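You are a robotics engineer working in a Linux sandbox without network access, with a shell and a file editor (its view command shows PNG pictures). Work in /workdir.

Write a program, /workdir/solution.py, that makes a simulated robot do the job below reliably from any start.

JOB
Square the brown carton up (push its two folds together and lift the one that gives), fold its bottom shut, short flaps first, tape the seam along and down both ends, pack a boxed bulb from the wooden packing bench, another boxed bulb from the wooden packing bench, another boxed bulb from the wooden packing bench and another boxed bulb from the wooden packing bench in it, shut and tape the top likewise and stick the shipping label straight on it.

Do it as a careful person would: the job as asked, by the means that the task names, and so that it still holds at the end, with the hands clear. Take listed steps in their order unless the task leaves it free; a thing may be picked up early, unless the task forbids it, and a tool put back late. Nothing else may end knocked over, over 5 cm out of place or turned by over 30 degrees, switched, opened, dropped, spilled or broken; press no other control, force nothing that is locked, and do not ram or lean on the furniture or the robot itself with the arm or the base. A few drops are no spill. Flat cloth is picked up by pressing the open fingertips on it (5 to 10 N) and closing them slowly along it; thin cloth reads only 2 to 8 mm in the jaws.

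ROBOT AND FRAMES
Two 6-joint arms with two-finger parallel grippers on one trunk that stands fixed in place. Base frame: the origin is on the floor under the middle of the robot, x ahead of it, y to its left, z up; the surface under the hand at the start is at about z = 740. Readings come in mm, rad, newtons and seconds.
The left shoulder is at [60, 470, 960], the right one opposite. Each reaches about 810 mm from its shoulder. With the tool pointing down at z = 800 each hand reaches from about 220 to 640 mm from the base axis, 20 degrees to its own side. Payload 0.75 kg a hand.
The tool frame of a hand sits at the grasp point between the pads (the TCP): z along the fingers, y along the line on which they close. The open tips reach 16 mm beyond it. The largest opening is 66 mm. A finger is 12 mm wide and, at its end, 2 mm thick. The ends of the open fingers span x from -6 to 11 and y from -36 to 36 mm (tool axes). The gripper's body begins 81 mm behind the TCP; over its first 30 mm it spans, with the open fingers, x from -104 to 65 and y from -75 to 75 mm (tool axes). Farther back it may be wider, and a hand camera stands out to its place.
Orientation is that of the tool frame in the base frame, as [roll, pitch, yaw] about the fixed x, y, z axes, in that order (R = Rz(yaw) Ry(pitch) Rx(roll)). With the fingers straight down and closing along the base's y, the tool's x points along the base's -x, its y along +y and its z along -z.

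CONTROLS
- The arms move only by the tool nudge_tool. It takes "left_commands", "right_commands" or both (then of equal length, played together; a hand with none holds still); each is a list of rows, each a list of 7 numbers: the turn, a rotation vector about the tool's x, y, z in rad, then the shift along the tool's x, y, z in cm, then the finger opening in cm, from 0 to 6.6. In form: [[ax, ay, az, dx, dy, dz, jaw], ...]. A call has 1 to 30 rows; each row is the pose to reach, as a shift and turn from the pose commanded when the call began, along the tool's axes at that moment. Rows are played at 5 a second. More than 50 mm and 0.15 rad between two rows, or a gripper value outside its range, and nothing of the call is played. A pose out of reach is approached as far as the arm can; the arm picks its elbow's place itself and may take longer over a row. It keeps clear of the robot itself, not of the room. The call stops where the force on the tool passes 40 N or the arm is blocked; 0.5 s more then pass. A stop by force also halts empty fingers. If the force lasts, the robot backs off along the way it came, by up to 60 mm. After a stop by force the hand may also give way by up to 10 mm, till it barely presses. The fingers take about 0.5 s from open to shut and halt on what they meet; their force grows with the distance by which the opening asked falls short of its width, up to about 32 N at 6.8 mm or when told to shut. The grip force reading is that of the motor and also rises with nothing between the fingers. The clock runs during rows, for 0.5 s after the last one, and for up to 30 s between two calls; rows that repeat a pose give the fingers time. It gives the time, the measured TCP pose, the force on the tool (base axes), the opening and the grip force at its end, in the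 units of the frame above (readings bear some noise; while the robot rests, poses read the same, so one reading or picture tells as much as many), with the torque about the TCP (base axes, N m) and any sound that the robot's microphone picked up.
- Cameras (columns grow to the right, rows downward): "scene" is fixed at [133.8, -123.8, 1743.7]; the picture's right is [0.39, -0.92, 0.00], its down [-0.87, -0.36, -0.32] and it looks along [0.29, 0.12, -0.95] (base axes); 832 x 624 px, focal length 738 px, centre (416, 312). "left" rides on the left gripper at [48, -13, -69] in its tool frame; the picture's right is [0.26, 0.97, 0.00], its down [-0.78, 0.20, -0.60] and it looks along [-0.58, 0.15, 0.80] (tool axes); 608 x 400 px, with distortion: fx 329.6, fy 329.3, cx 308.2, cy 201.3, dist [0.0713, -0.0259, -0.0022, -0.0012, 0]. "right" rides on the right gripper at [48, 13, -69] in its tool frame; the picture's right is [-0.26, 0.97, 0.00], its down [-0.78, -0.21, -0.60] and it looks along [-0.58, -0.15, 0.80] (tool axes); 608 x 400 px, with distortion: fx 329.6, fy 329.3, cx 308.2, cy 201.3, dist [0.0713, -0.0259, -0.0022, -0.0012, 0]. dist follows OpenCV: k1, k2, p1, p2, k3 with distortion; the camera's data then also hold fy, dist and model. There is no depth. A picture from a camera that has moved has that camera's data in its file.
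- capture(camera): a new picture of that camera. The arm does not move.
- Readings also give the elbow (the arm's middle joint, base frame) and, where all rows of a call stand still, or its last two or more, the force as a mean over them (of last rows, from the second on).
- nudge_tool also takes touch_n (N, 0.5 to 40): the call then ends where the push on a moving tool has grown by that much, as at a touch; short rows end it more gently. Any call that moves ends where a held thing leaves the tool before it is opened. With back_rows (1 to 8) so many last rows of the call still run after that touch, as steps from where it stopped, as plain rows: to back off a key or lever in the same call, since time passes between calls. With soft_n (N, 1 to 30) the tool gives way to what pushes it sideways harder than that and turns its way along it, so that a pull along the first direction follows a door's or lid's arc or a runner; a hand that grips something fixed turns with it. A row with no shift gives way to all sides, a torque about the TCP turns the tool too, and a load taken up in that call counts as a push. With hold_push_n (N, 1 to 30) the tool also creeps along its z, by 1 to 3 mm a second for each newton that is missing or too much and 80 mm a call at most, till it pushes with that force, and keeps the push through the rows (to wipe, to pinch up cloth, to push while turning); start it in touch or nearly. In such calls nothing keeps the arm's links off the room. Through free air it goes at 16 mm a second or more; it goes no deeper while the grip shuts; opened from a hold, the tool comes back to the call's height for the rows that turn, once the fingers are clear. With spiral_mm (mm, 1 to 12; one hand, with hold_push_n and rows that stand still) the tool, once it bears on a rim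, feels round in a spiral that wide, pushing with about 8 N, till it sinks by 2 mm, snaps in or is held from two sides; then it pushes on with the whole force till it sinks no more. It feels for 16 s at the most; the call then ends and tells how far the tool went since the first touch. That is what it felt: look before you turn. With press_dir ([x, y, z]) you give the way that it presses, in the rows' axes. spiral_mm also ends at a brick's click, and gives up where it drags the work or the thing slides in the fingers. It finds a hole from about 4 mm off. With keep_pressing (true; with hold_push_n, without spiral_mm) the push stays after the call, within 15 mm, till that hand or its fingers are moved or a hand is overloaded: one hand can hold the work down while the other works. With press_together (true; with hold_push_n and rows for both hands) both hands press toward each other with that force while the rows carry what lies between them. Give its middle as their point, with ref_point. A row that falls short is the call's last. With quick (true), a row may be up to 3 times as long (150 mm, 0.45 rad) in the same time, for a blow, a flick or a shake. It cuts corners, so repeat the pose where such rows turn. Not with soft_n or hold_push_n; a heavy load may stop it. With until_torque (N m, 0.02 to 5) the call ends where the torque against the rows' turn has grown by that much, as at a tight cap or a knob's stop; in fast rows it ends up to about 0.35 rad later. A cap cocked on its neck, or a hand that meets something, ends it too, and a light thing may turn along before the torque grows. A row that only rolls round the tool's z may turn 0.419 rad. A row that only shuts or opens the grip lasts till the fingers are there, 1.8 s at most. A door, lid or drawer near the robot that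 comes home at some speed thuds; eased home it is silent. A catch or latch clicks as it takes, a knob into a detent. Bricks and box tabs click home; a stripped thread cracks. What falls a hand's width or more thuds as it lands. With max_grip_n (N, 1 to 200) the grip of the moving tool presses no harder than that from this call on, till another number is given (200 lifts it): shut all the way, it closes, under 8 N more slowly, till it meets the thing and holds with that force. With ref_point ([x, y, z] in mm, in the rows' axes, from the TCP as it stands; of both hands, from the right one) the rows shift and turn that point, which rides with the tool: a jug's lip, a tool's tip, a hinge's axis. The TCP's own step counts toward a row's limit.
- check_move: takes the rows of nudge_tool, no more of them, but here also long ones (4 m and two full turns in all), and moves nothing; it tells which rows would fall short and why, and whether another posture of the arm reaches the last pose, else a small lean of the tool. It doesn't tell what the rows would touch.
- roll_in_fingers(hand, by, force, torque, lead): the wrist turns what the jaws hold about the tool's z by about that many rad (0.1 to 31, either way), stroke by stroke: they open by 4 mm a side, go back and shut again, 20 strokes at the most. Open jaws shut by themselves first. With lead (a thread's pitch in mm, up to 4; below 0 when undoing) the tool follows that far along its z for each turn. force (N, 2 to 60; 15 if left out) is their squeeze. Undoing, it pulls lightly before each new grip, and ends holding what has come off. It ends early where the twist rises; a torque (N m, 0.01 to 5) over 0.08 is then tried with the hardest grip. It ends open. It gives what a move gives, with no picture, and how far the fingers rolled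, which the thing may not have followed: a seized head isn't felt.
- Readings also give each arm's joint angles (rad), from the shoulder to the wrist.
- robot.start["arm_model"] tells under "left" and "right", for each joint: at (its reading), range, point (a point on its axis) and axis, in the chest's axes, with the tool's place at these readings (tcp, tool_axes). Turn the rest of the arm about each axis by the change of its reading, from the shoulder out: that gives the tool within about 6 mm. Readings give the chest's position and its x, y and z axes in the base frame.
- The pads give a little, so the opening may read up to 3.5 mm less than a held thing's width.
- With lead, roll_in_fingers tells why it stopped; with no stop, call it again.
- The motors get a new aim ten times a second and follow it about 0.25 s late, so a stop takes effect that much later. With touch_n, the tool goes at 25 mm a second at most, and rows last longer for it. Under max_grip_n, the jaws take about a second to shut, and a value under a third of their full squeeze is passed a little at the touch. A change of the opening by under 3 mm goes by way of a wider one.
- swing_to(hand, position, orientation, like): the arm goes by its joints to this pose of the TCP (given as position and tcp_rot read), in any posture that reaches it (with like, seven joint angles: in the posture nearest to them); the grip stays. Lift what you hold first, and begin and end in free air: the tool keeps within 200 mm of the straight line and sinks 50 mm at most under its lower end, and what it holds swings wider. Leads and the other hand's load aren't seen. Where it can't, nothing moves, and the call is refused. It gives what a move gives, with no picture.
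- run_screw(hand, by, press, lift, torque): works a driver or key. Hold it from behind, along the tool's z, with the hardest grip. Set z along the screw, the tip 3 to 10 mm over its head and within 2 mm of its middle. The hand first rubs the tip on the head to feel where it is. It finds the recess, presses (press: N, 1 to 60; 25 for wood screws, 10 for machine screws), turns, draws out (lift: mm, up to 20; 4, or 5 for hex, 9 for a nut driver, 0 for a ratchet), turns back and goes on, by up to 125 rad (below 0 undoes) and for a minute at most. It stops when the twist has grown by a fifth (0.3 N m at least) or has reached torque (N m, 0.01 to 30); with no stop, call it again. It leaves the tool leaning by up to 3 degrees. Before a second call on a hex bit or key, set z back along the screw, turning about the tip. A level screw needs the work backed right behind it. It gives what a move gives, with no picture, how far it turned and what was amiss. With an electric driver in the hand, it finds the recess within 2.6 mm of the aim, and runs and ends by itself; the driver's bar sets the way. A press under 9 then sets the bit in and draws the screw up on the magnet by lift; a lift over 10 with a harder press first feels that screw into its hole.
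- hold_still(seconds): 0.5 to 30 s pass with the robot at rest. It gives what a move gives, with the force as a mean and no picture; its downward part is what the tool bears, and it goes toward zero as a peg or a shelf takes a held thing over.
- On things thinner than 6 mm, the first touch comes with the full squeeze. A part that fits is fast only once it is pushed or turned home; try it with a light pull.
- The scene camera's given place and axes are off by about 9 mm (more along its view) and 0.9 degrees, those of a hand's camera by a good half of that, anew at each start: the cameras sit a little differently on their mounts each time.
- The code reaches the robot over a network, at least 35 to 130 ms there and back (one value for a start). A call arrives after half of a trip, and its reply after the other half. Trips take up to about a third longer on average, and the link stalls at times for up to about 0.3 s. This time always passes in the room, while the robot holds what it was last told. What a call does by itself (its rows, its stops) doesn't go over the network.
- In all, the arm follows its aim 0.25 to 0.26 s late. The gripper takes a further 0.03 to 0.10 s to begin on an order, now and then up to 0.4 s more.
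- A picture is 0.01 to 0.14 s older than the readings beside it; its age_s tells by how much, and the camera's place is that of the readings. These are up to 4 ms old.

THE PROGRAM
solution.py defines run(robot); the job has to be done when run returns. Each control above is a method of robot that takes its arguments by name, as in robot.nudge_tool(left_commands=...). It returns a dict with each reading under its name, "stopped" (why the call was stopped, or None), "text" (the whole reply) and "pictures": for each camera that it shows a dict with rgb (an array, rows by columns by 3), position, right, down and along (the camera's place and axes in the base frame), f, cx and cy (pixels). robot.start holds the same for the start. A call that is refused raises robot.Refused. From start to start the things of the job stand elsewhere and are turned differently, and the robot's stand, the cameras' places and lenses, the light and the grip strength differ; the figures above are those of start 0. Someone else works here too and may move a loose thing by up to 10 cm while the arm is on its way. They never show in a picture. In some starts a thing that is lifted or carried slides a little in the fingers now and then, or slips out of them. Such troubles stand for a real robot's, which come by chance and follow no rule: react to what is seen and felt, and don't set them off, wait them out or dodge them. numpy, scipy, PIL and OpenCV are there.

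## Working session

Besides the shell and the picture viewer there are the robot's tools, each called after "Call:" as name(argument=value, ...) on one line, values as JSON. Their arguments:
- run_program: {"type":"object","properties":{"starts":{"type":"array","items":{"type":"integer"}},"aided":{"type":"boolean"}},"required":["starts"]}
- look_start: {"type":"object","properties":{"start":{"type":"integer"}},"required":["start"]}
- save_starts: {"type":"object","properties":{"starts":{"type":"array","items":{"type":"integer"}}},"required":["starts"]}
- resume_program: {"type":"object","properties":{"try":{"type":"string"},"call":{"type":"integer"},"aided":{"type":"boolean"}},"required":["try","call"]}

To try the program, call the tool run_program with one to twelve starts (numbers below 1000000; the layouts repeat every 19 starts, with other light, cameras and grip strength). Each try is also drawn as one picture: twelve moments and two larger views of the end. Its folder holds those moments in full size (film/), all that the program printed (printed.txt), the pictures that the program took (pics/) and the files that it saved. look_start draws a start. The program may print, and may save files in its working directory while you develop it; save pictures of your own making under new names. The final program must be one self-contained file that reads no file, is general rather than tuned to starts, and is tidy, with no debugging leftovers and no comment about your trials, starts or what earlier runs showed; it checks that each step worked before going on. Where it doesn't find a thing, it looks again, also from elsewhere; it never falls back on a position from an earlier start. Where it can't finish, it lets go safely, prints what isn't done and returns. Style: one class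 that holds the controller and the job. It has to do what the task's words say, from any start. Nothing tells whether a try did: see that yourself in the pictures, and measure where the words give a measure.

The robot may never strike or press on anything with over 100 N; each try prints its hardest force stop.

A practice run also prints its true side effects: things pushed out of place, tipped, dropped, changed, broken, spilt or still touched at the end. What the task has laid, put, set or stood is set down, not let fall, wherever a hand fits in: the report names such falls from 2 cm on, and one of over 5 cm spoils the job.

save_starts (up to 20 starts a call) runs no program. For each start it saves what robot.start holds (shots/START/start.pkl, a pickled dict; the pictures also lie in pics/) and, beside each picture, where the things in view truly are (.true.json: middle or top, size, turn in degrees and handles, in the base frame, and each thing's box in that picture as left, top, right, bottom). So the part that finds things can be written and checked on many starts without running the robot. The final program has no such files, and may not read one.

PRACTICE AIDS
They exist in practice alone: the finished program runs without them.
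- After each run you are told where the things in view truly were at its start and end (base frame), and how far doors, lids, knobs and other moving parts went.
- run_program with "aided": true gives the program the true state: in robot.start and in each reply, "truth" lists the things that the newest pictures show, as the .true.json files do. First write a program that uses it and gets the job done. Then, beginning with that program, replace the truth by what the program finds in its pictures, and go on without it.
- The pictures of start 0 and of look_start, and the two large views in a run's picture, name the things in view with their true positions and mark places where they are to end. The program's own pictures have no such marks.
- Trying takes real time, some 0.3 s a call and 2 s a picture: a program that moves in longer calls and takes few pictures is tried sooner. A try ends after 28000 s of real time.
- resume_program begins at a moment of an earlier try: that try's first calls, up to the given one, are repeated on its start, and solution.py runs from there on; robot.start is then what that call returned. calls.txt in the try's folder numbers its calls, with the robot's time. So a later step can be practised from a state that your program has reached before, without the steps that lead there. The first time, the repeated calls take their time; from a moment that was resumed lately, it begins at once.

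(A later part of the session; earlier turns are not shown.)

```bash
cd /workdir/src; cat a_shapes.py b_ctrl.py
```

```text
# ---------------------------------------------------------------------- what the things look like
# A shape is a list of parallelograms, whose sides show as edges and which hide what lies behind
# them, and a list of spots, each a point and the colour that it has.

def sheet(x0, x1, y0, y1, z=0):
    return np.array([[x0, y0, z], [x1, y0, z], [x1, y1, z], [x0, y1, z]], float)


def lines(*points):
    return [np.array([a, b, b, a], float) for a, b in zip(points, points[1:])]


def circle(x, y, z, radius):
    return lines(*[[x + radius * cos(a), y + radius * sin(a), z] for a in range(0, 361, 20)])


def block(half, middle=(0, 0, 0)):
    return [np.roll(sheet(-1, 1, -1, 1, side), axis, 1) * half + middle for axis in range(3) for side in (-1, 1)]


def spots(colour, xs, ys, z):
    return [(x, y, z, colour) for x in xs for y in ys]


def bench_shape():
    return lines([0, -800, 0], [0, 0, 0], [400, 0, 0]), spots(BROWN, (10, 20), range(-300, 0, 29), 0)


def blank_shape():
    half = (lines([0, 200.5, 5], [55, 200.5, 5]) + lines([57, 197, 7], [132, 197, 7])
            + lines([132.5, 195, 9], [132.5, 43, 11], [57, 43, 11.5])
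            + lines([57, 37, 12.5], [136.5, 37, 12.5], [136.5, -197, 12], [57, -197, 12])
            + lines([55, -201.5, 10], [0, -201.5, 10]))
    return half + [quad * [-1, 1, 1] for quad in half], spots(BROWN, (-125, -60, 60, 125), range(-185, 186, 74), 10)


def carton_shape(shear, bottom, *top):
    """The walls and flaps. top tells how far the near, far, right and left flaps are folded in."""
    quads = []
    for (axis, side), folded in zip(product((0, 1), (-1, 1)), top):
        out, along = side * np.eye(3)[axis], np.eye(3)[1 - axis]
        middle, crease = out * (HALF[axis] + CARD / 2), HALF[2] - 4 * axis
        quads.append(middle + sheet(-1, 1, -1, 1) @ [along * (HALF[1 - axis] + 1), Z * crease, out])
        for up, angle in ((Z, folded), (-Z, bottom)):
            reach = FLAP * (up * cos(angle) - out * sin(angle))
            hinge = middle + up * (crease + CARD / 2 * sin(angle)) - out * CARD / 2 * sin(angle)
            quads.append(hinge + sheet(-1, 1, 0, 1) @ [along * (HALF[1 - axis] - 3), reach, out])
    return np.array(quads) @ [[cos(shear), sin(shear), 0], Y, Z], []


def bulb_shape():
    around = spots(BROWN, (-52, 52), (-16, 0, 16), -24) + spots(BROWN, range(-36, 37, 24), (-31, 31), -24)
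    return block(BULB - 0.3), around + spots(WHITE, range(-18, 19, 9), range(-20, 21, 10), 24)


def label_shape():
    feeder = spots(DARK, range(-25, 66, 15), (-48, 48), -2) + spots(DARK, (67,), (-30, -10, 10, 30), -2)
    return [sheet(-57, 57, -38, 38)], feeder + spots(WHITE, range(-50, 51, 20), (-33, -11, 11, 33), 0)


def gun_shape():
    roll = circle(-101, 60.5, 24, 53) + circle(-101, 60.5, 26, 35)
    red = spots(RED, (-121, -101, -81), (40, 60, 80), 26) + spots(RED, range(-285, -170, 12), (34,), 15)
    return roll + block([64, 11, 14], [-231, 34, 0]), red


def thing(shape, T, spread=FLAT, more=()):
    """A shape at about this pose. spread tells how far off that may be, and its further measures."""
    return SimpleNamespace(shape=shape, guess=T, more=np.array(more, float), spread=np.array(spread, float),
                           change=np.zeros(len(spread)))


def pose_of(thing, change=None):
    change = thing.change if change is None else change
    return pose(thing.guess[:3, 3] + change[:3], from_rotvec(change[3:6]) @ thing.guess[:3, :3])


def outline(thing, change=None):
    """A thing's parallelograms and spots in the base frame."""
    change = thing.change if change is None else change
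    quads, colours = thing.shape(*thing.more + change[6:])
    T, colours = pose_of(thing, change), np.reshape(colours, (-1, 4))
    return place(T, quads), np.c_[place(T, colours[:, :3]), colours[:, 3]]


def edge_samples(quads, spacing):
    """Points along all sides, each as the numbers of two corners and its share of the way between."""
    corners = quads.reshape(-1, 3)
    first = np.arange(len(corners))
    second = first - first % 4 + (first + 1) % 4
    once = np.unique(np.round(corners[first] + corners[second], 1), axis=0, return_index=True)[1]
    counts = np.round(np.linalg.norm(corners[first] - corners[second], axis=1)[once] / spacing + 0.3).astype(int)
    shares = np.concatenate([(np.arange(count) + 0.5) / max(count, 1) for count in counts])
    return np.repeat(first[once], counts), np.repeat(second[once], counts), shares[:, None]


def unhidden(points, eye, quads):
    """Which points have none of the parallelograms between themselves and the eye."""
    sides = quads[:, [1, 3]] - quads[:, :1]
    normals = np.cross(sides[:, 0], sides[:, 1])
    solid = np.linalg.norm(normals, axis=1) > 1
    sides, origins, normals = sides[solid], quads[solid, 0], normals[solid]
    normals /= np.linalg.norm(normals, axis=1)[:, None]
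    height, eye_height = ((points[:, None] - origins) * normals).sum(2), ((eye - origins) * normals).sum(1)
    share = height / (height - eye_height + 1e-9)
    hits = points[:, None] + share[..., None] * (eye - points)[:, None] - origins
    inside = (np.abs(np.einsum("pqi,qij->pqj", hits, np.linalg.pinv(sides)) - 0.5) < 0.5).all(2)
    return ~(inside & (height * np.sign(eye_height) < -1.5)).any(1)


# ---------------------------------------------------------------------- pictures

def develop(picture):
    """Work out where a picture has edges of each direction, and each colour."""
    tone = cv2.GaussianBlur(picture.rgb.astype(np.float32), (0, 0), 0.9)
    across, down = (cv2.Sobel(tone, cv2.CV_32F, k, 1 - k) / 8 / (tone + 30) for k in (1, 0))
    layers = []
    for angle in np.arange(DIRECTIONS) * 180 / DIRECTIONS:
        c, s = np.float32(cos(angle)), np.float32(sin(angle))
        edge = np.linalg.norm(across * c + down * s, axis=2) - 1.5 * np.linalg.norm(down * c - across * s, axis=2)
        edge = cv2.dilate(np.clip(edge / CLEAR_EDGE, 0, 1) * picture.free, np.ones((3, 3)))
        layers.append(cv2.GaussianBlur(edge, (0, 0), 1.2) - cv2.blur(edge, (21, 21)))
    red, green, blue = np.moveaxis(tone + 1, 2, 0)
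    light = np.percentile(red[picture.free], 75)
    colours = ((blue > 0.66 * red) & (red > 0.75 * light),
               (blue < 0.66 * red) & (green > 0.6 * red) & (red > 40),
               (green < 0.5 * red) & (blue > 0.6 * green) & (red > 60),
               (red < 0.55 * light) & (blue > 0.9 * red))
    layers += [cv2.blur(colour.astype(np.float32), (3, 3)) - 0.5 for colour in colours]
    picture.tone, picture.layers = tone, (np.array(layers) * picture.free * 100).astype(np.int8)
    return picture


def pixels(picture, points):
    """Where points, given in the camera's frame, appear in the picture."""
    return points[..., :2] / np.maximum(points[..., 2:], 1) * picture.focus + picture.centre


def read(picture, image, at, *layer):
    """The image's values at these pixels. Its rim stands for all that lies outside."""
    column, row = (np.clip(at[..., k] + 0.5, 0, picture.free.shape[1 - k] - 1).astype(int) for k in (0, 1))
    return image[(*layer, row, column)]


def in_view(picture, quads, blinds, spacing):
    """The points along the edges, whether the picture can show them, and the way across each edge."""
    first, second, share = edge_samples(quads, spacing)
    corners = quads.reshape(-1, 3)
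    points = corners[first] * (1 - share) + corners[second] * share
    seen = place(inverse(picture.pose), [points, points + 0.01 * (corners[second] - corners[first])])
    along = np.diff(pixels(picture, seen), axis=0)[0] + 1e-9
    across = along[:, ::-1] * [1, -1] / np.linalg.norm(along, axis=1)[:, None]
    shown = unhidden(points, picture.pose[:3, 3], blinds) & (seen[0, :, 2] > 40)
    return (first[shown], second[shown], share[shown]), points[shown], across[shown]


def agreement(picture, outlines, moves):
    """How well the picture shows the outlines after each of these moves, and of how many points."""
    quads, colours = (np.vstack(part) for part in zip(*outlines))
    _, points, across = in_view(picture, quads, quads, 12)
    colours = colours[unhidden(colours[:, :3], picture.pose[:3, 3], quads)]
    direction = np.round(np.arctan2(across[:, 1], across[:, 0]) / np.pi * DIRECTIONS) % DIRECTIONS
    layer = np.r_[direction, colours[:, 3]].astype(int)
    points = np.vstack([np.r_[points, colours[:, :3]].T, np.ones(len(layer))]).astype(np.float32)
    seen = (inverse(picture.pose) @ moves)[:, :3].astype(np.float32) @ points
    return read(picture, picture.layers, pixels(picture, seen.transpose(0, 2, 1)), layer).sum(1) / 100


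def nearest_edges(picture, at, across, width):
    """For each pixel, how far across the likeliest edge lies, and how clear it is (0 to 1)."""
    steps = np.arange(-width - 2, width + 3)
    strip = steps[:, None, None] * across[:, None, None] + [[-2], [0], [2]] * (across[:, ::-1] * [1, -1])[:, None, None]
    grid = (at[:, None, None] + strip).reshape(len(at), -1, 2).astype(np.float32)
    profile = cv2.remap(picture.tone, grid, None, cv2.INTER_LINEAR).reshape(len(at), -1, 3, 3).mean(2)
    slope = np.linalg.norm((profile[:, 2:] - profile[:, :-2]) / (profile.mean(1, keepdims=True) + 30), axis=2) / 2
    before, here, after = slope[:, :-2], slope[:, 1:-1], slope[:, 2:]
    clear = np.clip(here / CLEAR_EDGE - 0.2, 0, 1) * (here >= before) * (here > after)
    clear *= read(picture, picture.free, grid[:, 7:-6:3])
    best = np.arange(len(at)), np.argmax(clear * here ** 0.3 * np.exp(-(steps[2:-2] / width) ** 2), axis=1)
    peak = steps[2:-2] + np.clip((after - before) / (2 * (2 * here - before - after) + 1e-9), -0.5, 0.5)
    return peak[best], clear[best]



class Packer:
    """The controller of both arms and the job."""

    def __init__(self, robot):
        self.robot = robot
        self.reply = robot.start
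        self.error = {c: np.zeros(12) for c in CAMERAS}  # true minus read: six joints, then the mount
        self.on_tool = {}  # where the readings put each hand's camera
        self.fingers = {}  # the pixels that a hand's open fingers cover
        self.slack = {h: np.zeros(6) for h in HANDS}  # the side from which friction holds each joint
        self.load = {h: None for h in HANDS}  # weight and centre of what a hand carries
        self.jaw = {h: OPEN for h in HANDS}
        self.sent, self.target, self.angles = {}, {}, {}
        self.heard = []

    # ------------------------------------------------------------------ the arms

    def read_pose(self, hand):
        R = Rotation.from_euler("xyz", self.reply[hand + "_tcp_rot"]).as_matrix()
        return pose(self.reply[hand + "_position"], R)

    def read_angles(self, hand):
        q = solve(hand, self.read_pose(hand))
        return np.delete(self.reply[hand + "_joint angles"], 2) if q is None else q

    def tool(self, hand):
        """Where the tool truly is."""
        return forward(hand, self.read_angles(hand) + self.error[hand][:6])[0]

    def aimed(self, hand):
        return self.target[hand][0]

    def opening(self, hand):
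        return self.reply[hand + "_opening"]

    def synchronise(self, hand):
        """Command the pose in which the arm stands, so that the commanded pose is known again."""
        q = self.read_angles(hand) + self.error[hand][:6]
        self.angles[hand], self.slack[hand] = q, np.zeros(6)
        self.target[hand] = goal(forward(hand, q)[0])
        self.sent[hand] = T = self.command(hand, q, np.zeros(6))
        self.reply = self.robot.swing_to(
            hand=hand, position=T[:3, 3].tolist(), like=list(self.reply[hand + "_joint angles"]),
            orientation=Rotation.from_matrix(T[:3, :3]).as_euler("xyz").tolist())

    def command(self, hand, q, wrench):
        """The pose to command so that the soft joints come to q and the tool exerts the wrench."""
        T, points, axes = forward(hand, q)
        if self.load[hand] is not None:
            weight, centre = self.load[hand]
            wrench = wrench + goal(T, weight * Z, point=place(T, centre))[1]
        torque = np.cross(axes, T[:3, 3] - points) @ wrench[:3] / 1000 + axes @ wrench[3:]
        lever = np.zeros(6)
        for mass, joints in ((points[2], 2), (points[4], 4), (place(T, -100 * Z), 6)):
            lever[:joints] += (np.cross(mass - points, -Z) * axes).sum(1)[:joints] / 1000
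        self.slack[hand] = np.clip(self.slack[hand] + (q - self.angles[hand]) / 0.004, -1, 1)
        self.angles[hand] = q
        lead = torque / STIFFNESS + FRICTION * self.slack[hand] - SAG * lever
        return forward(hand, q - self.error[hand][:6] + lead)[0]

    def play(self, steps, **options):
        """Play steps, each a goal for every moving hand, five a second."""
        hands = list(steps[0])
        angles = [{h: solve(h, step[h][0]) for h in hands} for step in steps]
        if any(q is None for step in angles for q in step.values()):
            raise Mishap("a pose is out of reach")
        rows, last = [], self.sent
        for step, q in zip(steps, angles):
            poses = {h: self.command(h, q[h], step[h][1]) for h in hands}
            self.target.update(step)
            self.jaw.update({h: step[h][2] for h in hands if step[h][2] is not None})
            count = int(max(max(np.divide(apart(last[h], poses[h]), (48, 0.145))) for h in hands)) + 1
            rows += [{h: (blend(last[h], poses[h], (k + 1) / count), self.jaw[h]) for h in hands}
                     for k in range(count)]
            last = poses
        for first in range(0, len(rows), 30):
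            if not self.send(rows[first:first + 30], options):
                for hand in hands:
                    self.synchronise(hand)
                raise Mishap("the arm was stopped")

    def send(self, rows, options):
        commands = {}
        for hand in rows[0]:
            steps = [(inverse(self.sent[hand]) @ row[hand][0], row[hand][1]) for row in rows]
            commands[hand + "_commands"] = [
                np.r_[to_rotvec(D[:3, :3]), D[:3, 3] / 10, jaw / 10].tolist() for D, jaw in steps]
            self.sent[hand] = rows[-1][hand][0]
        self.reply = self.robot.nudge_tool(**commands, **options)
        self.heard += [line for line in self.reply["text"].splitlines() if "heard: " in line]
        return not self.reply["stopped"] and "hand out of reach" not in self.reply["text"]

    def follow(self, waypoints, speed=170, spin=0.55, **options):
        """Go in straight lines through waypoints, each a pose or goal for every moving hand."""
        steps, last = [], self.target
        for waypoint in waypoints:
            goals = {h: g if isinstance(g, tuple) else goal(g) for h, g in waypoint.items()}
            seconds = max(max(*np.divide(apart(last[h][0], g[0]), (speed, spin)),
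                              np.linalg.norm(g[1][:3] - last[h][1][:3]) / 15) for h, g in goals.items())
            count = max(1, int(np.ceil(seconds * 5)))
            steps += [{h: (blend(last[h][0], T, t), last[h][1] + (wrench - last[h][1]) * t, jaw)
                       for h, (T, wrench, jaw) in goals.items()} for t in np.arange(1, count + 1) / count]
            last = goals
        return self.play(steps, **options)

    def move(self, hand, *goals, **options):
        return self.follow([{hand: g} for g in goals], **options)

    def together(self, *makers, **options):
        """Move both hands; each maker gives the next goal of a hand."""
        return self.follow([{h: make(h) for h in HANDS} for make in makers], **options)

    def swing(self, poses, jaw=None, pace=1):
        """Take hands to their poses joint by joint, through free air."""
        ends = {h: solve(h, T) for h, T in poses.items()}
        if any(q is None for q in ends.values()):
            raise Mishap("a pose is out of reach")
        count = max(2, int(max(np.abs(q - self.angles[h]).max() for h, q in ends.items()) / 0.15))
        return self.follow([{h: goal(forward(h, self.angles[h] + (q - self.angles[h]) * t)[0], jaw=jaw)
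                             for h, q in ends.items()} for t in np.arange(1, count + 1) / count],
                           speed=230 * pace, spin=0.7 * pace)

    def grip(self, hand, jaw, force=200):
        self.play([{hand: (*self.target[hand][:2], jaw)}] * 3, max_grip_n=force)
        return self.opening(hand)

    def wait(self, seconds):
        self.reply = self.robot.hold_still(seconds=seconds)
```

```bash
cd /workdir/src; cat c_see.py
```

```text
    # ------------------------------------------------------------------ seeing

    def picture_from(self, camera, data):
        focus, centre = np.float32([data["f"], data.get("fy", data["f"])]), np.float32([data["cx"], data["cy"]]) - 0.5
        lens = np.array([[focus[0], 0, centre[0]], [0, focus[1], centre[1]], [0, 0, 1]])
        rgb, whole = (cv2.undistort(np.asarray(image, np.uint8), lens, np.array(data.get("dist", np.zeros(5)), float))
                      for image in (data["rgb"], np.ones(np.shape(data["rgb"])[:2])))
        picture = SimpleNamespace(camera=camera, rgb=rgb, focus=focus, centre=centre,
                                  given=pose(data["position"], aim(data["along"], np.array(data["right"]))))
        if camera in HANDS:
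            self.on_tool.setdefault(camera, inverse(self.read_pose(camera)) @ picture.given)
            angles = solve(camera, picture.given @ inverse(self.on_tool[camera]))
            picture.angles = self.read_angles(camera) if angles is None else angles
        picture.pose = self.camera_pose(picture, self.error[camera])
        picture.free = (cv2.erode(whole, np.ones((9, 9)), borderValue=0) > 0) & ~self.fingers.get(camera, np.False_)
        return picture

    def capture(self, camera):
        return self.picture_from(camera, self.robot.capture(camera=camera)["pictures"][camera])

    def look(self, *cameras):
        return [develop(self.capture(camera)) for camera in cameras]

    def camera_pose(self, picture, error):
        """Where a picture was taken from, given the errors of the arm's joints and of the mount."""
        mount = pose(error[6:9], from_rotvec(error[9:]))
        if picture.camera not in HANDS:
            return picture.given @ mount
        return forward(picture.camera, picture.angles + error[:6])[0] @ self.on_tool[picture.camera] @ mount

    def search(self, item, pictures, reach, turns, step=4):
        """Try a thing at every shift and turn; return the best places with their scores, best first."""
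        shifts = np.array(list(product(*[np.arange(-far, far + 1, step) for far in reach], [0])))
        moves = np.tile(np.eye(4), (len(shifts), 1, 1))
        moves[:, :3, 3] = shifts
        turned = [item.change + np.radians(angle) * np.eye(len(item.change))[5] for angle in turns]
        scores = np.array([sum(agreement(picture, [outline(item, change)], moves) for picture in pictures)
                           for change in turned])
        peaks = np.argsort(-scores.max(0))[:1000]
        return [(scores[:, k].max(), shifted(pose_of(item, turned[scores[:, k].argmax()]), shifts[k])) for k in peaks]

    def align(self, picture, things, far):
        """Turn the pose of a picture, by up to far, till it shows the things where they are."""
        outlines = [outline(item) for item in things]
        for tilt, roll in ((np.arange(-far, far + 0.1, 0.5), np.arange(-far, far + 0.1, 1.5)), (np.arange(-0.8, 0.9, 0.2),) * 2):
            turns = np.tile(np.eye(4), (len(tilt) ** 2 * len(roll), 1, 1))
            turns[:, :3, :3] = Rotation.from_rotvec(list(product(tilt, tilt, roll)), degrees=True).as_matrix()
            best = np.argmax(agreement(picture, outlines, picture.pose @ turns @ inverse(picture.pose)))
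            picture.pose = picture.pose @ inverse(turns[best])

    def adjust(self, things, pictures, widths=(8, 6, 4, 3, 2, 2), calibrate=False):
        """Move the things and the pictures' poses till the edges fit, and with calibrate the errors too.

        Each thing is told how many of its points the pictures can show, and what share of them fits.
        """
        states = [item.change for item in things] + [self.error[camera] for camera in CAMERAS]
        spreads = [item.spread for item in things] + [ERROR_SPREAD[camera] * calibrate for camera in CAMERAS]
        spread = np.concatenate(spreads + [POSE_SLACK] * len(pictures))
        starts = np.cumsum([0] + [len(state) for state in states] + [6] * len(pictures))
        columns = [slice(a, b) for a, b in zip(starts, starts[1:])]
        for width in widths:
            shapes = [outline(item)[0] for item in things]
            slopes = [np.array([outline(item, item.change + 1e-4 * step)[0] - quads for step in np.eye(len(item.change))])
                      .reshape(len(item.change), -1, 3) / 1e-4 for item, quads in zip(things, shapes)]
            prior = np.concatenate(states) / np.maximum(np.concatenate(spreads), 1e-9) * (np.concatenate(spreads) > 0)
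            rows, misses = [np.eye(len(prior), len(spread))], [-prior]
            tally = np.zeros((len(things), 2))
            for picture, own in zip(pictures, columns[len(states):]):
                for k, quads in enumerate(shapes):
                    (first, second, share), points, across = in_view(picture, quads, np.vstack(shapes), 8)
                    seen = place(inverse(picture.pose), points)
                    free = read(picture, picture.free, pixels(picture, seen))
                    if not free.any():
                        continue
                    miss, clear = nearest_edges(picture, pixels(picture, seen), across, width)
                    tally[k] += free.sum(), (free & (clear > 0.1) & (np.abs(miss) < 1.6)).sum()
                    pull = np.c_[across * picture.focus, -(across * picture.focus * seen[:, :2]).sum(1) / seen[:, 2]]
                    pull /= seen[:, 2:]
                    motion = slopes[k][:, first] * (1 - share) + slopes[k][:, second] * share
                    row = np.zeros((len(points), len(spread)))
                    row[:, columns[k]] = (motion * (pull @ picture.pose[:3, :3].T)).sum(2).T
                    row[:, own] = -np.c_[pull, np.cross(seen, pull)]
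                    weight = free * np.sqrt(clear / (1 + (miss / max(width / 3, 1)) ** 2)) / EDGE_NOISE
                    rows.append(row * spread * weight[:, None])
                    misses.append(miss * weight)
                error = self.error[picture.camera]
                gaps = np.array([gap_between(picture.pose, self.camera_pose(picture, error + step))
                                 for step in np.r_[np.zeros((1, 12)), 1e-4 * np.eye(12)]])
                row = np.zeros((6, len(spread)))
                row[:, own] = np.eye(6)
                row[:, columns[len(things) + CAMERAS.index(picture.camera)]] = (gaps[0] - gaps[1:]).T / 1e-4
                weight = 1 / POSE_SLACK / np.sqrt(1 + calibrate * ((gaps[0] / POSE_SLACK) ** 2).sum() / 25)
                rows.append(row * spread * weight[:, None])
                misses.append(gaps[0] * weight)
            rows = np.vstack(rows)
            step = np.linalg.solve(rows.T @ rows, rows.T @ np.concatenate(misses)) * spread
            for state, own in zip(states, columns):
                state += step[own]
            for picture, own in zip(pictures, columns[len(states):]):
                picture.pose = picture.pose @ pose(step[own][:3], from_rotvec(step[own][3:]))
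        for item, (count, hits) in zip(things, tally):
            item.count, item.fit = count, hits / max(count, 1)

    def find_bulbs(self, pictures):
        """The four places beside the blank that look most like a boxed bulb."""
        bulbs = []
        for score, T in self.search(thing(bulb_shape, flat(430, 130, BENCH + BULB[2], 0)), pictures, (200, 260), range(0, 180, 8)):
            if len(bulbs) < 4 and all(clearance(place(T, 30 * X * [[-1], [0], [1]]), [(bulb.guess, BULB)]) > 16 for bulb in bulbs):
                bulbs.append(thing(bulb_shape, T))
        return bulbs

    def find_things(self, pictures):
        """Look over the whole bench for its corner, the blank, the label and the bulbs."""
        found = []
        for shape, middle, reach, turns in ((bench_shape, (265, 380, BENCH), (80, 160), range(-3, 4)),
                                            (blank_shape, (410, -230, BENCH), (120, 200), np.arange(-36, 37, 1.5)),
                                            (label_shape, (620, 150, BENCH + FEEDER), (140, 200), range(-45, 46, 5))):
            found.append(thing(shape, self.search(thing(shape, pose(middle)), pictures, reach, turns)[0][1]))
        return found + self.find_bulbs(pictures)

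    def calibrate(self, scene, close):
        """Fit the arms' and the cameras' errors to the survey's pictures; return the things in them."""
        for hand in HANDS:
            brightest = np.max([picture.rgb.max(2) for picture in close if picture.camera == hand], axis=0)
            self.fingers[hand] = cv2.dilate((brightest < 110).astype(np.uint8), np.ones((9, 9))) > 0
        for picture in scene + close:
            picture.free &= ~self.fingers.get(picture.camera, np.False_)
            develop(picture)
        things = self.find_things(scene)
        self.adjust(things, scene, (4, 3, 2))
        for picture in close:
            self.align(picture, things, 7.5)
        self.adjust(things, scene + close, (6, 6, 6, 6, 5, 4, 3, 3), calibrate=True)
        for picture in scene + close:
            picture.pose = self.camera_pose(picture, self.error[picture.camera])
            self.align(picture, things, 1.5)
        things[3:] = self.find_bulbs(scene[:1] + close[::2])
        self.adjust(things, scene + close, (6, 5, 4, 4, 3, 3, 3, 3, 2, 2, 2, 2), calibrate=True)
        return things

    def scan(self, item, pictures, index, values):
        """Set one of a thing's further measures to the value that suits the pictures best."""
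        changes = [item.change + np.eye(len(item.change))[6 + index] * (value - item.more[index] - item.change[6 + index])
                   for value in values]
        scores = [sum(agreement(picture, [outline(item, change)], np.eye(4)[None]) for picture in pictures)
                  for change in changes]
        item.change = changes[np.argmax(scores)]

    def fit_carton(self, pictures, reach):
        """The carton, looked for around the place and with the flaps that it should have."""
        shear, bottom, *top = self.folds
        loose = [angle < 89 for angle in top]
        carton = thing(carton_shape, self.carton, (*FLAT, 4 * (bottom == 0 and all(loose)), 0, *np.multiply(loose, 25)), self.folds)
        carton.guess = self.search(carton, pictures, (reach, reach), np.arange(-reach / 4, reach / 4 + 1, 2))[0][1]
        for index in np.flatnonzero(loose):
            self.scan(carton, pictures, 2 + index, np.arange(max(top[index] - 45, -45), min(top[index] + 46, 91), 3))
        self.adjust([carton], pictures, (5, 4, 3, 3, 2, 2))
        return carton
```

```bash
cd /workdir/src; cat d_job.py
```

```text
    # ------------------------------------------------------------------ places on the bench

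    def park(self, *hands):
        self.swing({h: pose([300, 420 * SIDE[h], 1000], DOWN) for h in hands or HANDS})

    def watch(self, target, hands=HANDS):
        """Draw the hands back to either side, their cameras on the target."""
        self.swing({h: viewpoint(h, np.r_[target[:2] + [-50, 370 * SIDE[h]], 1100], target) for h in hands}, OPEN)

    def work_spot(self, height):
        """Where both hands reach all round the carton."""
        return flat(max(378, self.near_edge + 128), 15, BENCH + height, 0)

    def station(self, height):
        """Where the gun can reach down both ends of the carton."""
        return flat(0.55 * self.near_edge + 247, -215, BENCH + height, 46)

    # ------------------------------------------------------------------ the bulbs

    def around_bulb(self, index):
        """What a hand has to keep clear of at a bulb: the other bulbs, and the feeder with its label."""
        feeder = self.label @ pose([8, 0, -38]), [66, 60, 38]
        return [feeder] + [(bulb, BULB) for k, bulb in self.bulbs.items() if k != index]

    def plan_bulb_grasp(self, index, leans):
        """The plainest way in reach to take a bulb: the tool's pose, and its hold on the bulb.

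        A hand that is twisted or tilted a little against the bulb turns it into line as it shuts.
        """
        ways = []
        for (lean, back), end, twist, tilt in product(leans, (0, 180), (0, 12, -12), (0, 14, -14)):
            hold = bulb_grasp(lean, back)
            grasp = self.bulbs[index] @ pose(hold[2, 3] * Z, turn(Z, end + twist) @ turn(X, tilt))
            grasp = grasp @ shifted(hold, -hold[2, 3] * Z)
            angles = [solve("left", shifted(grasp, up * Z), 0.08) for up in (0, 75)]
            if all(q is not None and q[4] > 0.25 for q in angles):
                room = clearance(place(grasp, hand_outline(OPEN)), self.around_bulb(index))
                cost = lean + 2 * abs(twist) + 2 * abs(tilt) + 5 * grasp[:2, 0].sum() - 6 * min(room, 10)
                ways.append((cost, grasp, hold))
        if not ways:
            raise Mishap("a bulb is out of reach")
        return min(ways, key=lambda way: way[0])[1:]

    def pick_bulb(self, index, leans):
        grasp, hold = self.plan_bulb_grasp(index, leans)
        self.swing({"left": shifted(grasp, 75 * Z)}, OPEN)
        self.move("left", grasp, speed=90)
        if not 42 < self.grip("left", 0, 8) < 52:
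            raise Mishap("the bulb is not in the fingers")
        self.move("left", shifted(grasp, 75 * Z), speed=120)
        return hold

    def set_aside(self, index):
        """Move a bulb to a row at the bench's left end, out of the carton's way."""
        room = list(product(range(-52, 53, 26), range(-42, 43, 21), [0]))
        slots = [flat(max(275, self.near_edge + 36) + 73 * k, min(380, self.left_end - 52), BENCH + BULB[2], 90)
                 for k in range(4)]
        free = [slot for slot in slots if clearance(place(slot, room), self.around_bulb(index)) > 0]
        if not free:
            raise Mishap("there is no room for a bulb")
        hold = self.pick_bulb(index, [(lean, back) for lean in range(0, 36, 7) for back in (lean / 2, 22)])
        down = free[0] @ pose(R=turn(Z, 180)) @ hold
        self.swing({"left": shifted(down, 75 * Z)})
        self.move("left", shifted(down, 12 * Z), speed=120)
        self.move("left", down, speed=30)
        self.grip("left", 62)
        self.move("left", shifted(down, 75 * Z))
        self.bulbs[index] = free[0]

    def pack_bulb(self, index, end, side):
        """Set a bulb down in one quarter of the carton, the hand tilted to stay between the flaps."""
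        tilt = 15
        hold = self.pick_bulb(index, [(20 if end < 0 else 0, 8)])
        rest = FLOOR + BULB[2] * (cos(tilt) + sin(tilt))

        def inside(y, z, lean=0):
            R = turn(X, -lean) @ turn(Y, -side * tilt) @ turn(Z, end * 90)
            return self.carton @ pose([side * 32, y, z], R) @ hold

        way = [inside(50, 195, 15), inside(end * 54, 85), inside(end * 54, rest + 12)]
        self.move("left", shifted(self.aimed("left"), 150 * Z))
        self.swing({"left": way[0]})
        self.move("left", *way[1:], speed=80)
        self.move("left", inside(end * 54, rest - 1), speed=30)
        self.grip("left", OPEN)
        self.move("left", *way[::-1], speed=100)
        self.move("left", shifted(way[0], 150 * Y))

    # ------------------------------------------------------------------ squaring the carton up

    def on_fold(self, hand, blank, gap=0, force=0, up=0):
        """The goal of a hand whose shut fingertips stand on the bench against its fold of the blank."""
        side = SIDE[hand]
        lean = 42 if hand == "left" else -12
        R = aim([0, -sin(lean), -cos(lean)], -X)
        push = [0, -side * force, -1.5 * (gap == up == 0)]
        return goal(blank @ tips_at([0, side * (2 * HALF[0] + 43 + gap), 1 + up], R), blank[:3, :3] @ push, 0)

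    def blank_spot(self):
        """Where both hands reach the folds of the blank."""
        return flat(max(385, self.near_edge + 140), min(-110, self.left_end - 470), BENCH, 0)

    def drag_blank(self):
        """Slide the blank into the clear under the right hand's fingertips."""
        def pressing(blank, up=0, force=0):
            return goal(blank @ tips_at([0, 0, 2 * CARD + up], DOWN), -force * Z, OPEN)

        self.swing({"right": pressing(self.blank, 70)[0]}, OPEN)
        self.move("right", pressing(self.blank, 14), speed=100)
        self.move("right", pressing(self.blank), pressing(self.blank, force=8), speed=30)
        self.blank = self.blank_spot()
        self.move("right", pressing(self.blank, force=8), speed=60, spin=0.2)
        self.move("right", pressing(self.blank), pressing(self.blank, 70), speed=80)

    def square(self):
        """Take the blank between its folds, set it straight, and raise it to a tube."""
        lying, blank = self.blank, self.blank_spot()

        def folds(blank, gap=0, force=0, up=0):
            return lambda h: self.on_fold(h, blank, gap, force, up)

        def raised(angle, force):
            """The right hand's goal at the fold that swings up about the lower layer's crease."""
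            R = turn(Y, -np.interp(angle, [30, 85], [0, 28])) @ turn(X, np.interp(angle, [20, 85], [12, -18])) @ DOWN
            fold = np.array([0, -40 - 160 * cos(angle), 7 + 160 * sin(angle)])
            return goal(blank @ pose(fold - R @ [0, 7, 4], R), force, 0)

        def across(angle):
            force = np.interp(angle, [0, 12, 40, 90], [18, 18, 10, 8])
            force = force * unit([0, 240 + 160 * cos(angle), -160 * sin(angle)])
            return {"left": self.on_fold("left", blank, force=force[1]), "right": raised(angle, force - Z)}

        self.swing({h: folds(lying, 16, up=90)(h)[0] for h in HANDS}, 0)
        self.together(folds(lying, 16, up=12), speed=100)
        self.together(folds(lying, 14), folds(lying), folds(lying, force=6), speed=25)
        self.together(folds(blank, force=6), speed=60, spin=0.15)
        self.together(folds(blank, force=17))
        self.note_state()
        self.follow([across(angle) for angle in (3, 6, 10, 15)], speed=20)
        self.note_state()
        self.follow([across(angle) for angle in range(20, 91, 10)], speed=45)
        self.follow([{"left": self.on_fold("left", blank), "right": raised(92, [0, 4, -10])}])
        self.move("left", self.on_fold("left", blank, 30, up=10), self.on_fold("left", blank, 100, up=130), speed=90)
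        self.note_state()
        self.move("right", *[raised(angle, [0, 3, np.interp(angle, [90, 130], [-10, -6])])
                             for angle in range(100, 131, 10)], speed=50)
        self.wait(3)
        self.note_state()
        self.move("right", *[raised(angle, [0, 0, -2]) for angle in range(120, 69, -10)], speed=60)
        self.move("right", shifted(self.aimed("right"), [0, -60, 50]))
        self.carton = blank @ pose([0, 80, HALF[0] + 2], turn(Y, -90))

    # ------------------------------------------------------------------ moving the carton

    def on_end_wall(self, hand, carton, hold, gap=0, force=0):
        """The goal of a hand whose open fingertips press on its end wall of the carton."""
        spot, lean, pitch, camera = hold
        out = SIDE[hand] * Y
        R = aim(-out * cos(pitch) - lean * sin(pitch), camera * lean)
        point = spot + out * (HALF[1] + CARD / 2 + 6 * sin(pitch) + gap)
        return goal(carton @ tips_at(point, R), carton[:3, :3] @ -out * force, OPEN)

    def carry(self, path, hold):
        """Clamp the carton between the hands by its end walls and take it along a path of poses."""
        def hands(carton, gap=0, force=0, up=0):
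            return lambda h: self.on_end_wall(h, shifted(carton, up * Z), hold, gap, force)

        self.swing({h: hands(path[0], 35, up=70)(h)[0] for h in HANDS}, jaw=OPEN)
        self.together(hands(path[0], 20))
        self.together(hands(path[0], 2), hands(path[0], 0, SQUEEZE), speed=40)
        self.together(*[hands(carton, 0, SQUEEZE) for carton in path[1:-1]], speed=100, spin=0.45)
        self.together(hands(path[-1], 0, SQUEEZE, -2), hands(path[-1], 0, 0, -1), hands(path[-1], 15), speed=30)
        self.together(hands(path[-1], 20), hands(path[-1], 35, up=70))
        self.carton = path[-1]

    def shift_carton(self, to):
        start = self.carton
        path = [shifted(blend(start, to, t), 14 * Z) for t in np.linspace(0, 1, 5)]
        self.carry([start, *path, to], (32 * Z, Z, 62, -1))

    def roll_carton(self, below, above):
        """Give the carton a quarter turn away from the robot, in the air, to the work spot.

        below and above tell how far it extends from its middle along its own z.
        """
        start = self.carton
        corners = np.array([[x, 0, z] for x in (-HALF[0] - 2, HALF[0] + 2) for z in (-below, above)])
        level = flat(0, 0, 0, yaw_of(start))[:3, :3].T @ start[:3, :3]
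        end = self.work_spot(0) @ pose(R=turn(Y, 90) @ level)

        def standing(t, clearance):
            carton = blend(start, end, t)
            return shifted(carton, (BENCH + clearance - place(carton, corners)[:, 2].min()) * Z)

        # An untaped tube would shear shut unless both fingertips of a hand lie across its wall.
        spot, lean, pitch = (25 * Z, -X, 20) if below == above else (21 * unit(Z - X), unit(Z - X), 45)
        path = [start, *[standing(t, 18) for t in np.linspace(0, 1, 10)], standing(1, 0)]
        self.carry(path, (level.T @ spot, level.T @ lean, pitch, 1))

    # ------------------------------------------------------------------ the flaps

    def at_rim(self, hand, tip, far, roll=0, pitch=25, push=(0, 0, 0), jaw=OPEN):
        """The goal with one fingertip at tip (x, outward, above the short flaps' crease).

        The other finger lies on the carton's far (1) or near (-1) side of it, or rolled over it.
        """
        along = np.array([0, -SIDE[hand] * cos(pitch), -sin(pitch)])
        Q = turn(along, far * SIDE[hand] * roll)
        middle = np.array([tip[0], SIDE[hand] * tip[1], tip[2] + HALF[2] - 4]) + Q @ X * far * jaw / 2
        return goal(self.carton @ tips_at(middle, Q @ aim(along, Z)), self.carton[:3, :3] @ push, jaw)

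    def crease_flap(self, far):
        """Hold both short flaps down with one finger each and wrap a long flap over with the others."""
        def both(tip, roll=0, down=0, jaw=OPEN):
            return {h: self.at_rim(h, tip, far, roll, push=(0, 0, -down), jaw=jaw) for h in HANDS}

        def folding(angle):
            r = np.interp(angle, [30, 110], [62, 38])
            tip = far * 48, HALF[1] - r * sin(angle) + 4 * cos(angle), r * cos(angle) + 3 * sin(angle)
            return both(tip, down=np.interp(angle, [60, 110], [0, 4]))

        def wrapping(roll, jaw=OPEN):
            return both((far * (42 - roll / 5), 82, 8 * sin(roll) - 10), roll, 4, jaw)

        self.swing({h: g[0] for h, g in both((far * 48, 185, 85)).items()}, OPEN)
        if far < 0:
            self.follow([both((far * 48, 145, 55))])
            self.follow([folding(angle) for angle in range(0, 111, 10)], speed=60)
        else:
            self.follow([both((far * 48, 170, 55)), both((far * 48, 82, 30)), both((far * 46, 82, -8), down=4)], speed=80)
        self.note_state()
        self.follow([wrapping(25), wrapping(50)], spin=0.5)
        self.play([wrapping(min(54 + 4.2 * k, 92), 61 - 5 * (k // 2)) for k in range(18)], max_grip_n=12)
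        self.wait(5)
        self.note_state()
        self.play([wrapping(92, jaw) for jaw in np.repeat((30, 42, 54, OPEN), 2)], max_grip_n=200)
        self.follow([both((far * 22, 86, 24), 92), both((far * 22, 175, 36), 92), both((far * 22, 190, 70), 45)], speed=100)

    def press_flaps(self):
        """Press both long flaps flat for a while, so that they stay well over."""
        def pressing(hand, angle):
            far, r = -SIDE[hand], np.interp(angle, [30, 90], [62, 50])
            tip = far * (82 - r * sin(angle) + 3 * cos(angle)), 4, 4 + r * cos(angle) + 2 * sin(angle)
            force = np.interp(angle, [30, 60, 80, 90], [0, 5, 6, 10])
            return self.at_rim(hand, tip, far, pitch=45, push=-force * np.array([far * cos(angle), 0, sin(angle)]))

        def over(x, y):
            return lambda h: self.at_rim(h, (-SIDE[h] * x, y, 110), -SIDE[h], pitch=45)

        self.swing({h: over(75, 150)(h)[0] for h in HANDS}, OPEN)
        self.together(over(75, 4), lambda h: pressing(h, 10))
        self.follow([{h: pressing(h, angle) for h in HANDS} for angle in range(20, 91, 10)], speed=50)
        self.wait(5)
        self.note_state()
        self.together(lambda h: pressing(h, 60), over(55, 10), over(55, 150), speed=120)

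    def spread_flaps(self):
        """Bend the long flaps outward, so that the hand fits in between them."""
        def inside(x, z, out=0, force=0):
            def make(hand):
                side = SIDE[hand]
                R = aim([0, -side * cos(50), -sin(50)], -Z)
                return goal(self.carton @ tips_at([side * x, side * out, z], R), self.carton[:3, 0] * side * force, 0)
            return make

        self.swing({h: inside(55, 175, 120)(h)[0] for h in HANDS}, 0)
        self.together(inside(55, 165), inside(55, 120))
        self.together(*[inside(HALF[0] + 62 * sin(angle) - 5 * cos(angle), HALF[2] + 62 * cos(angle) + 3 * sin(angle),
                               force=angle / 30) for angle in range(0, 56, 11)], speed=50)
        self.wait(3)
        self.note_state()
        self.together(inside(95, 122), inside(70, 170), inside(60, 180, 120), speed=100)
```

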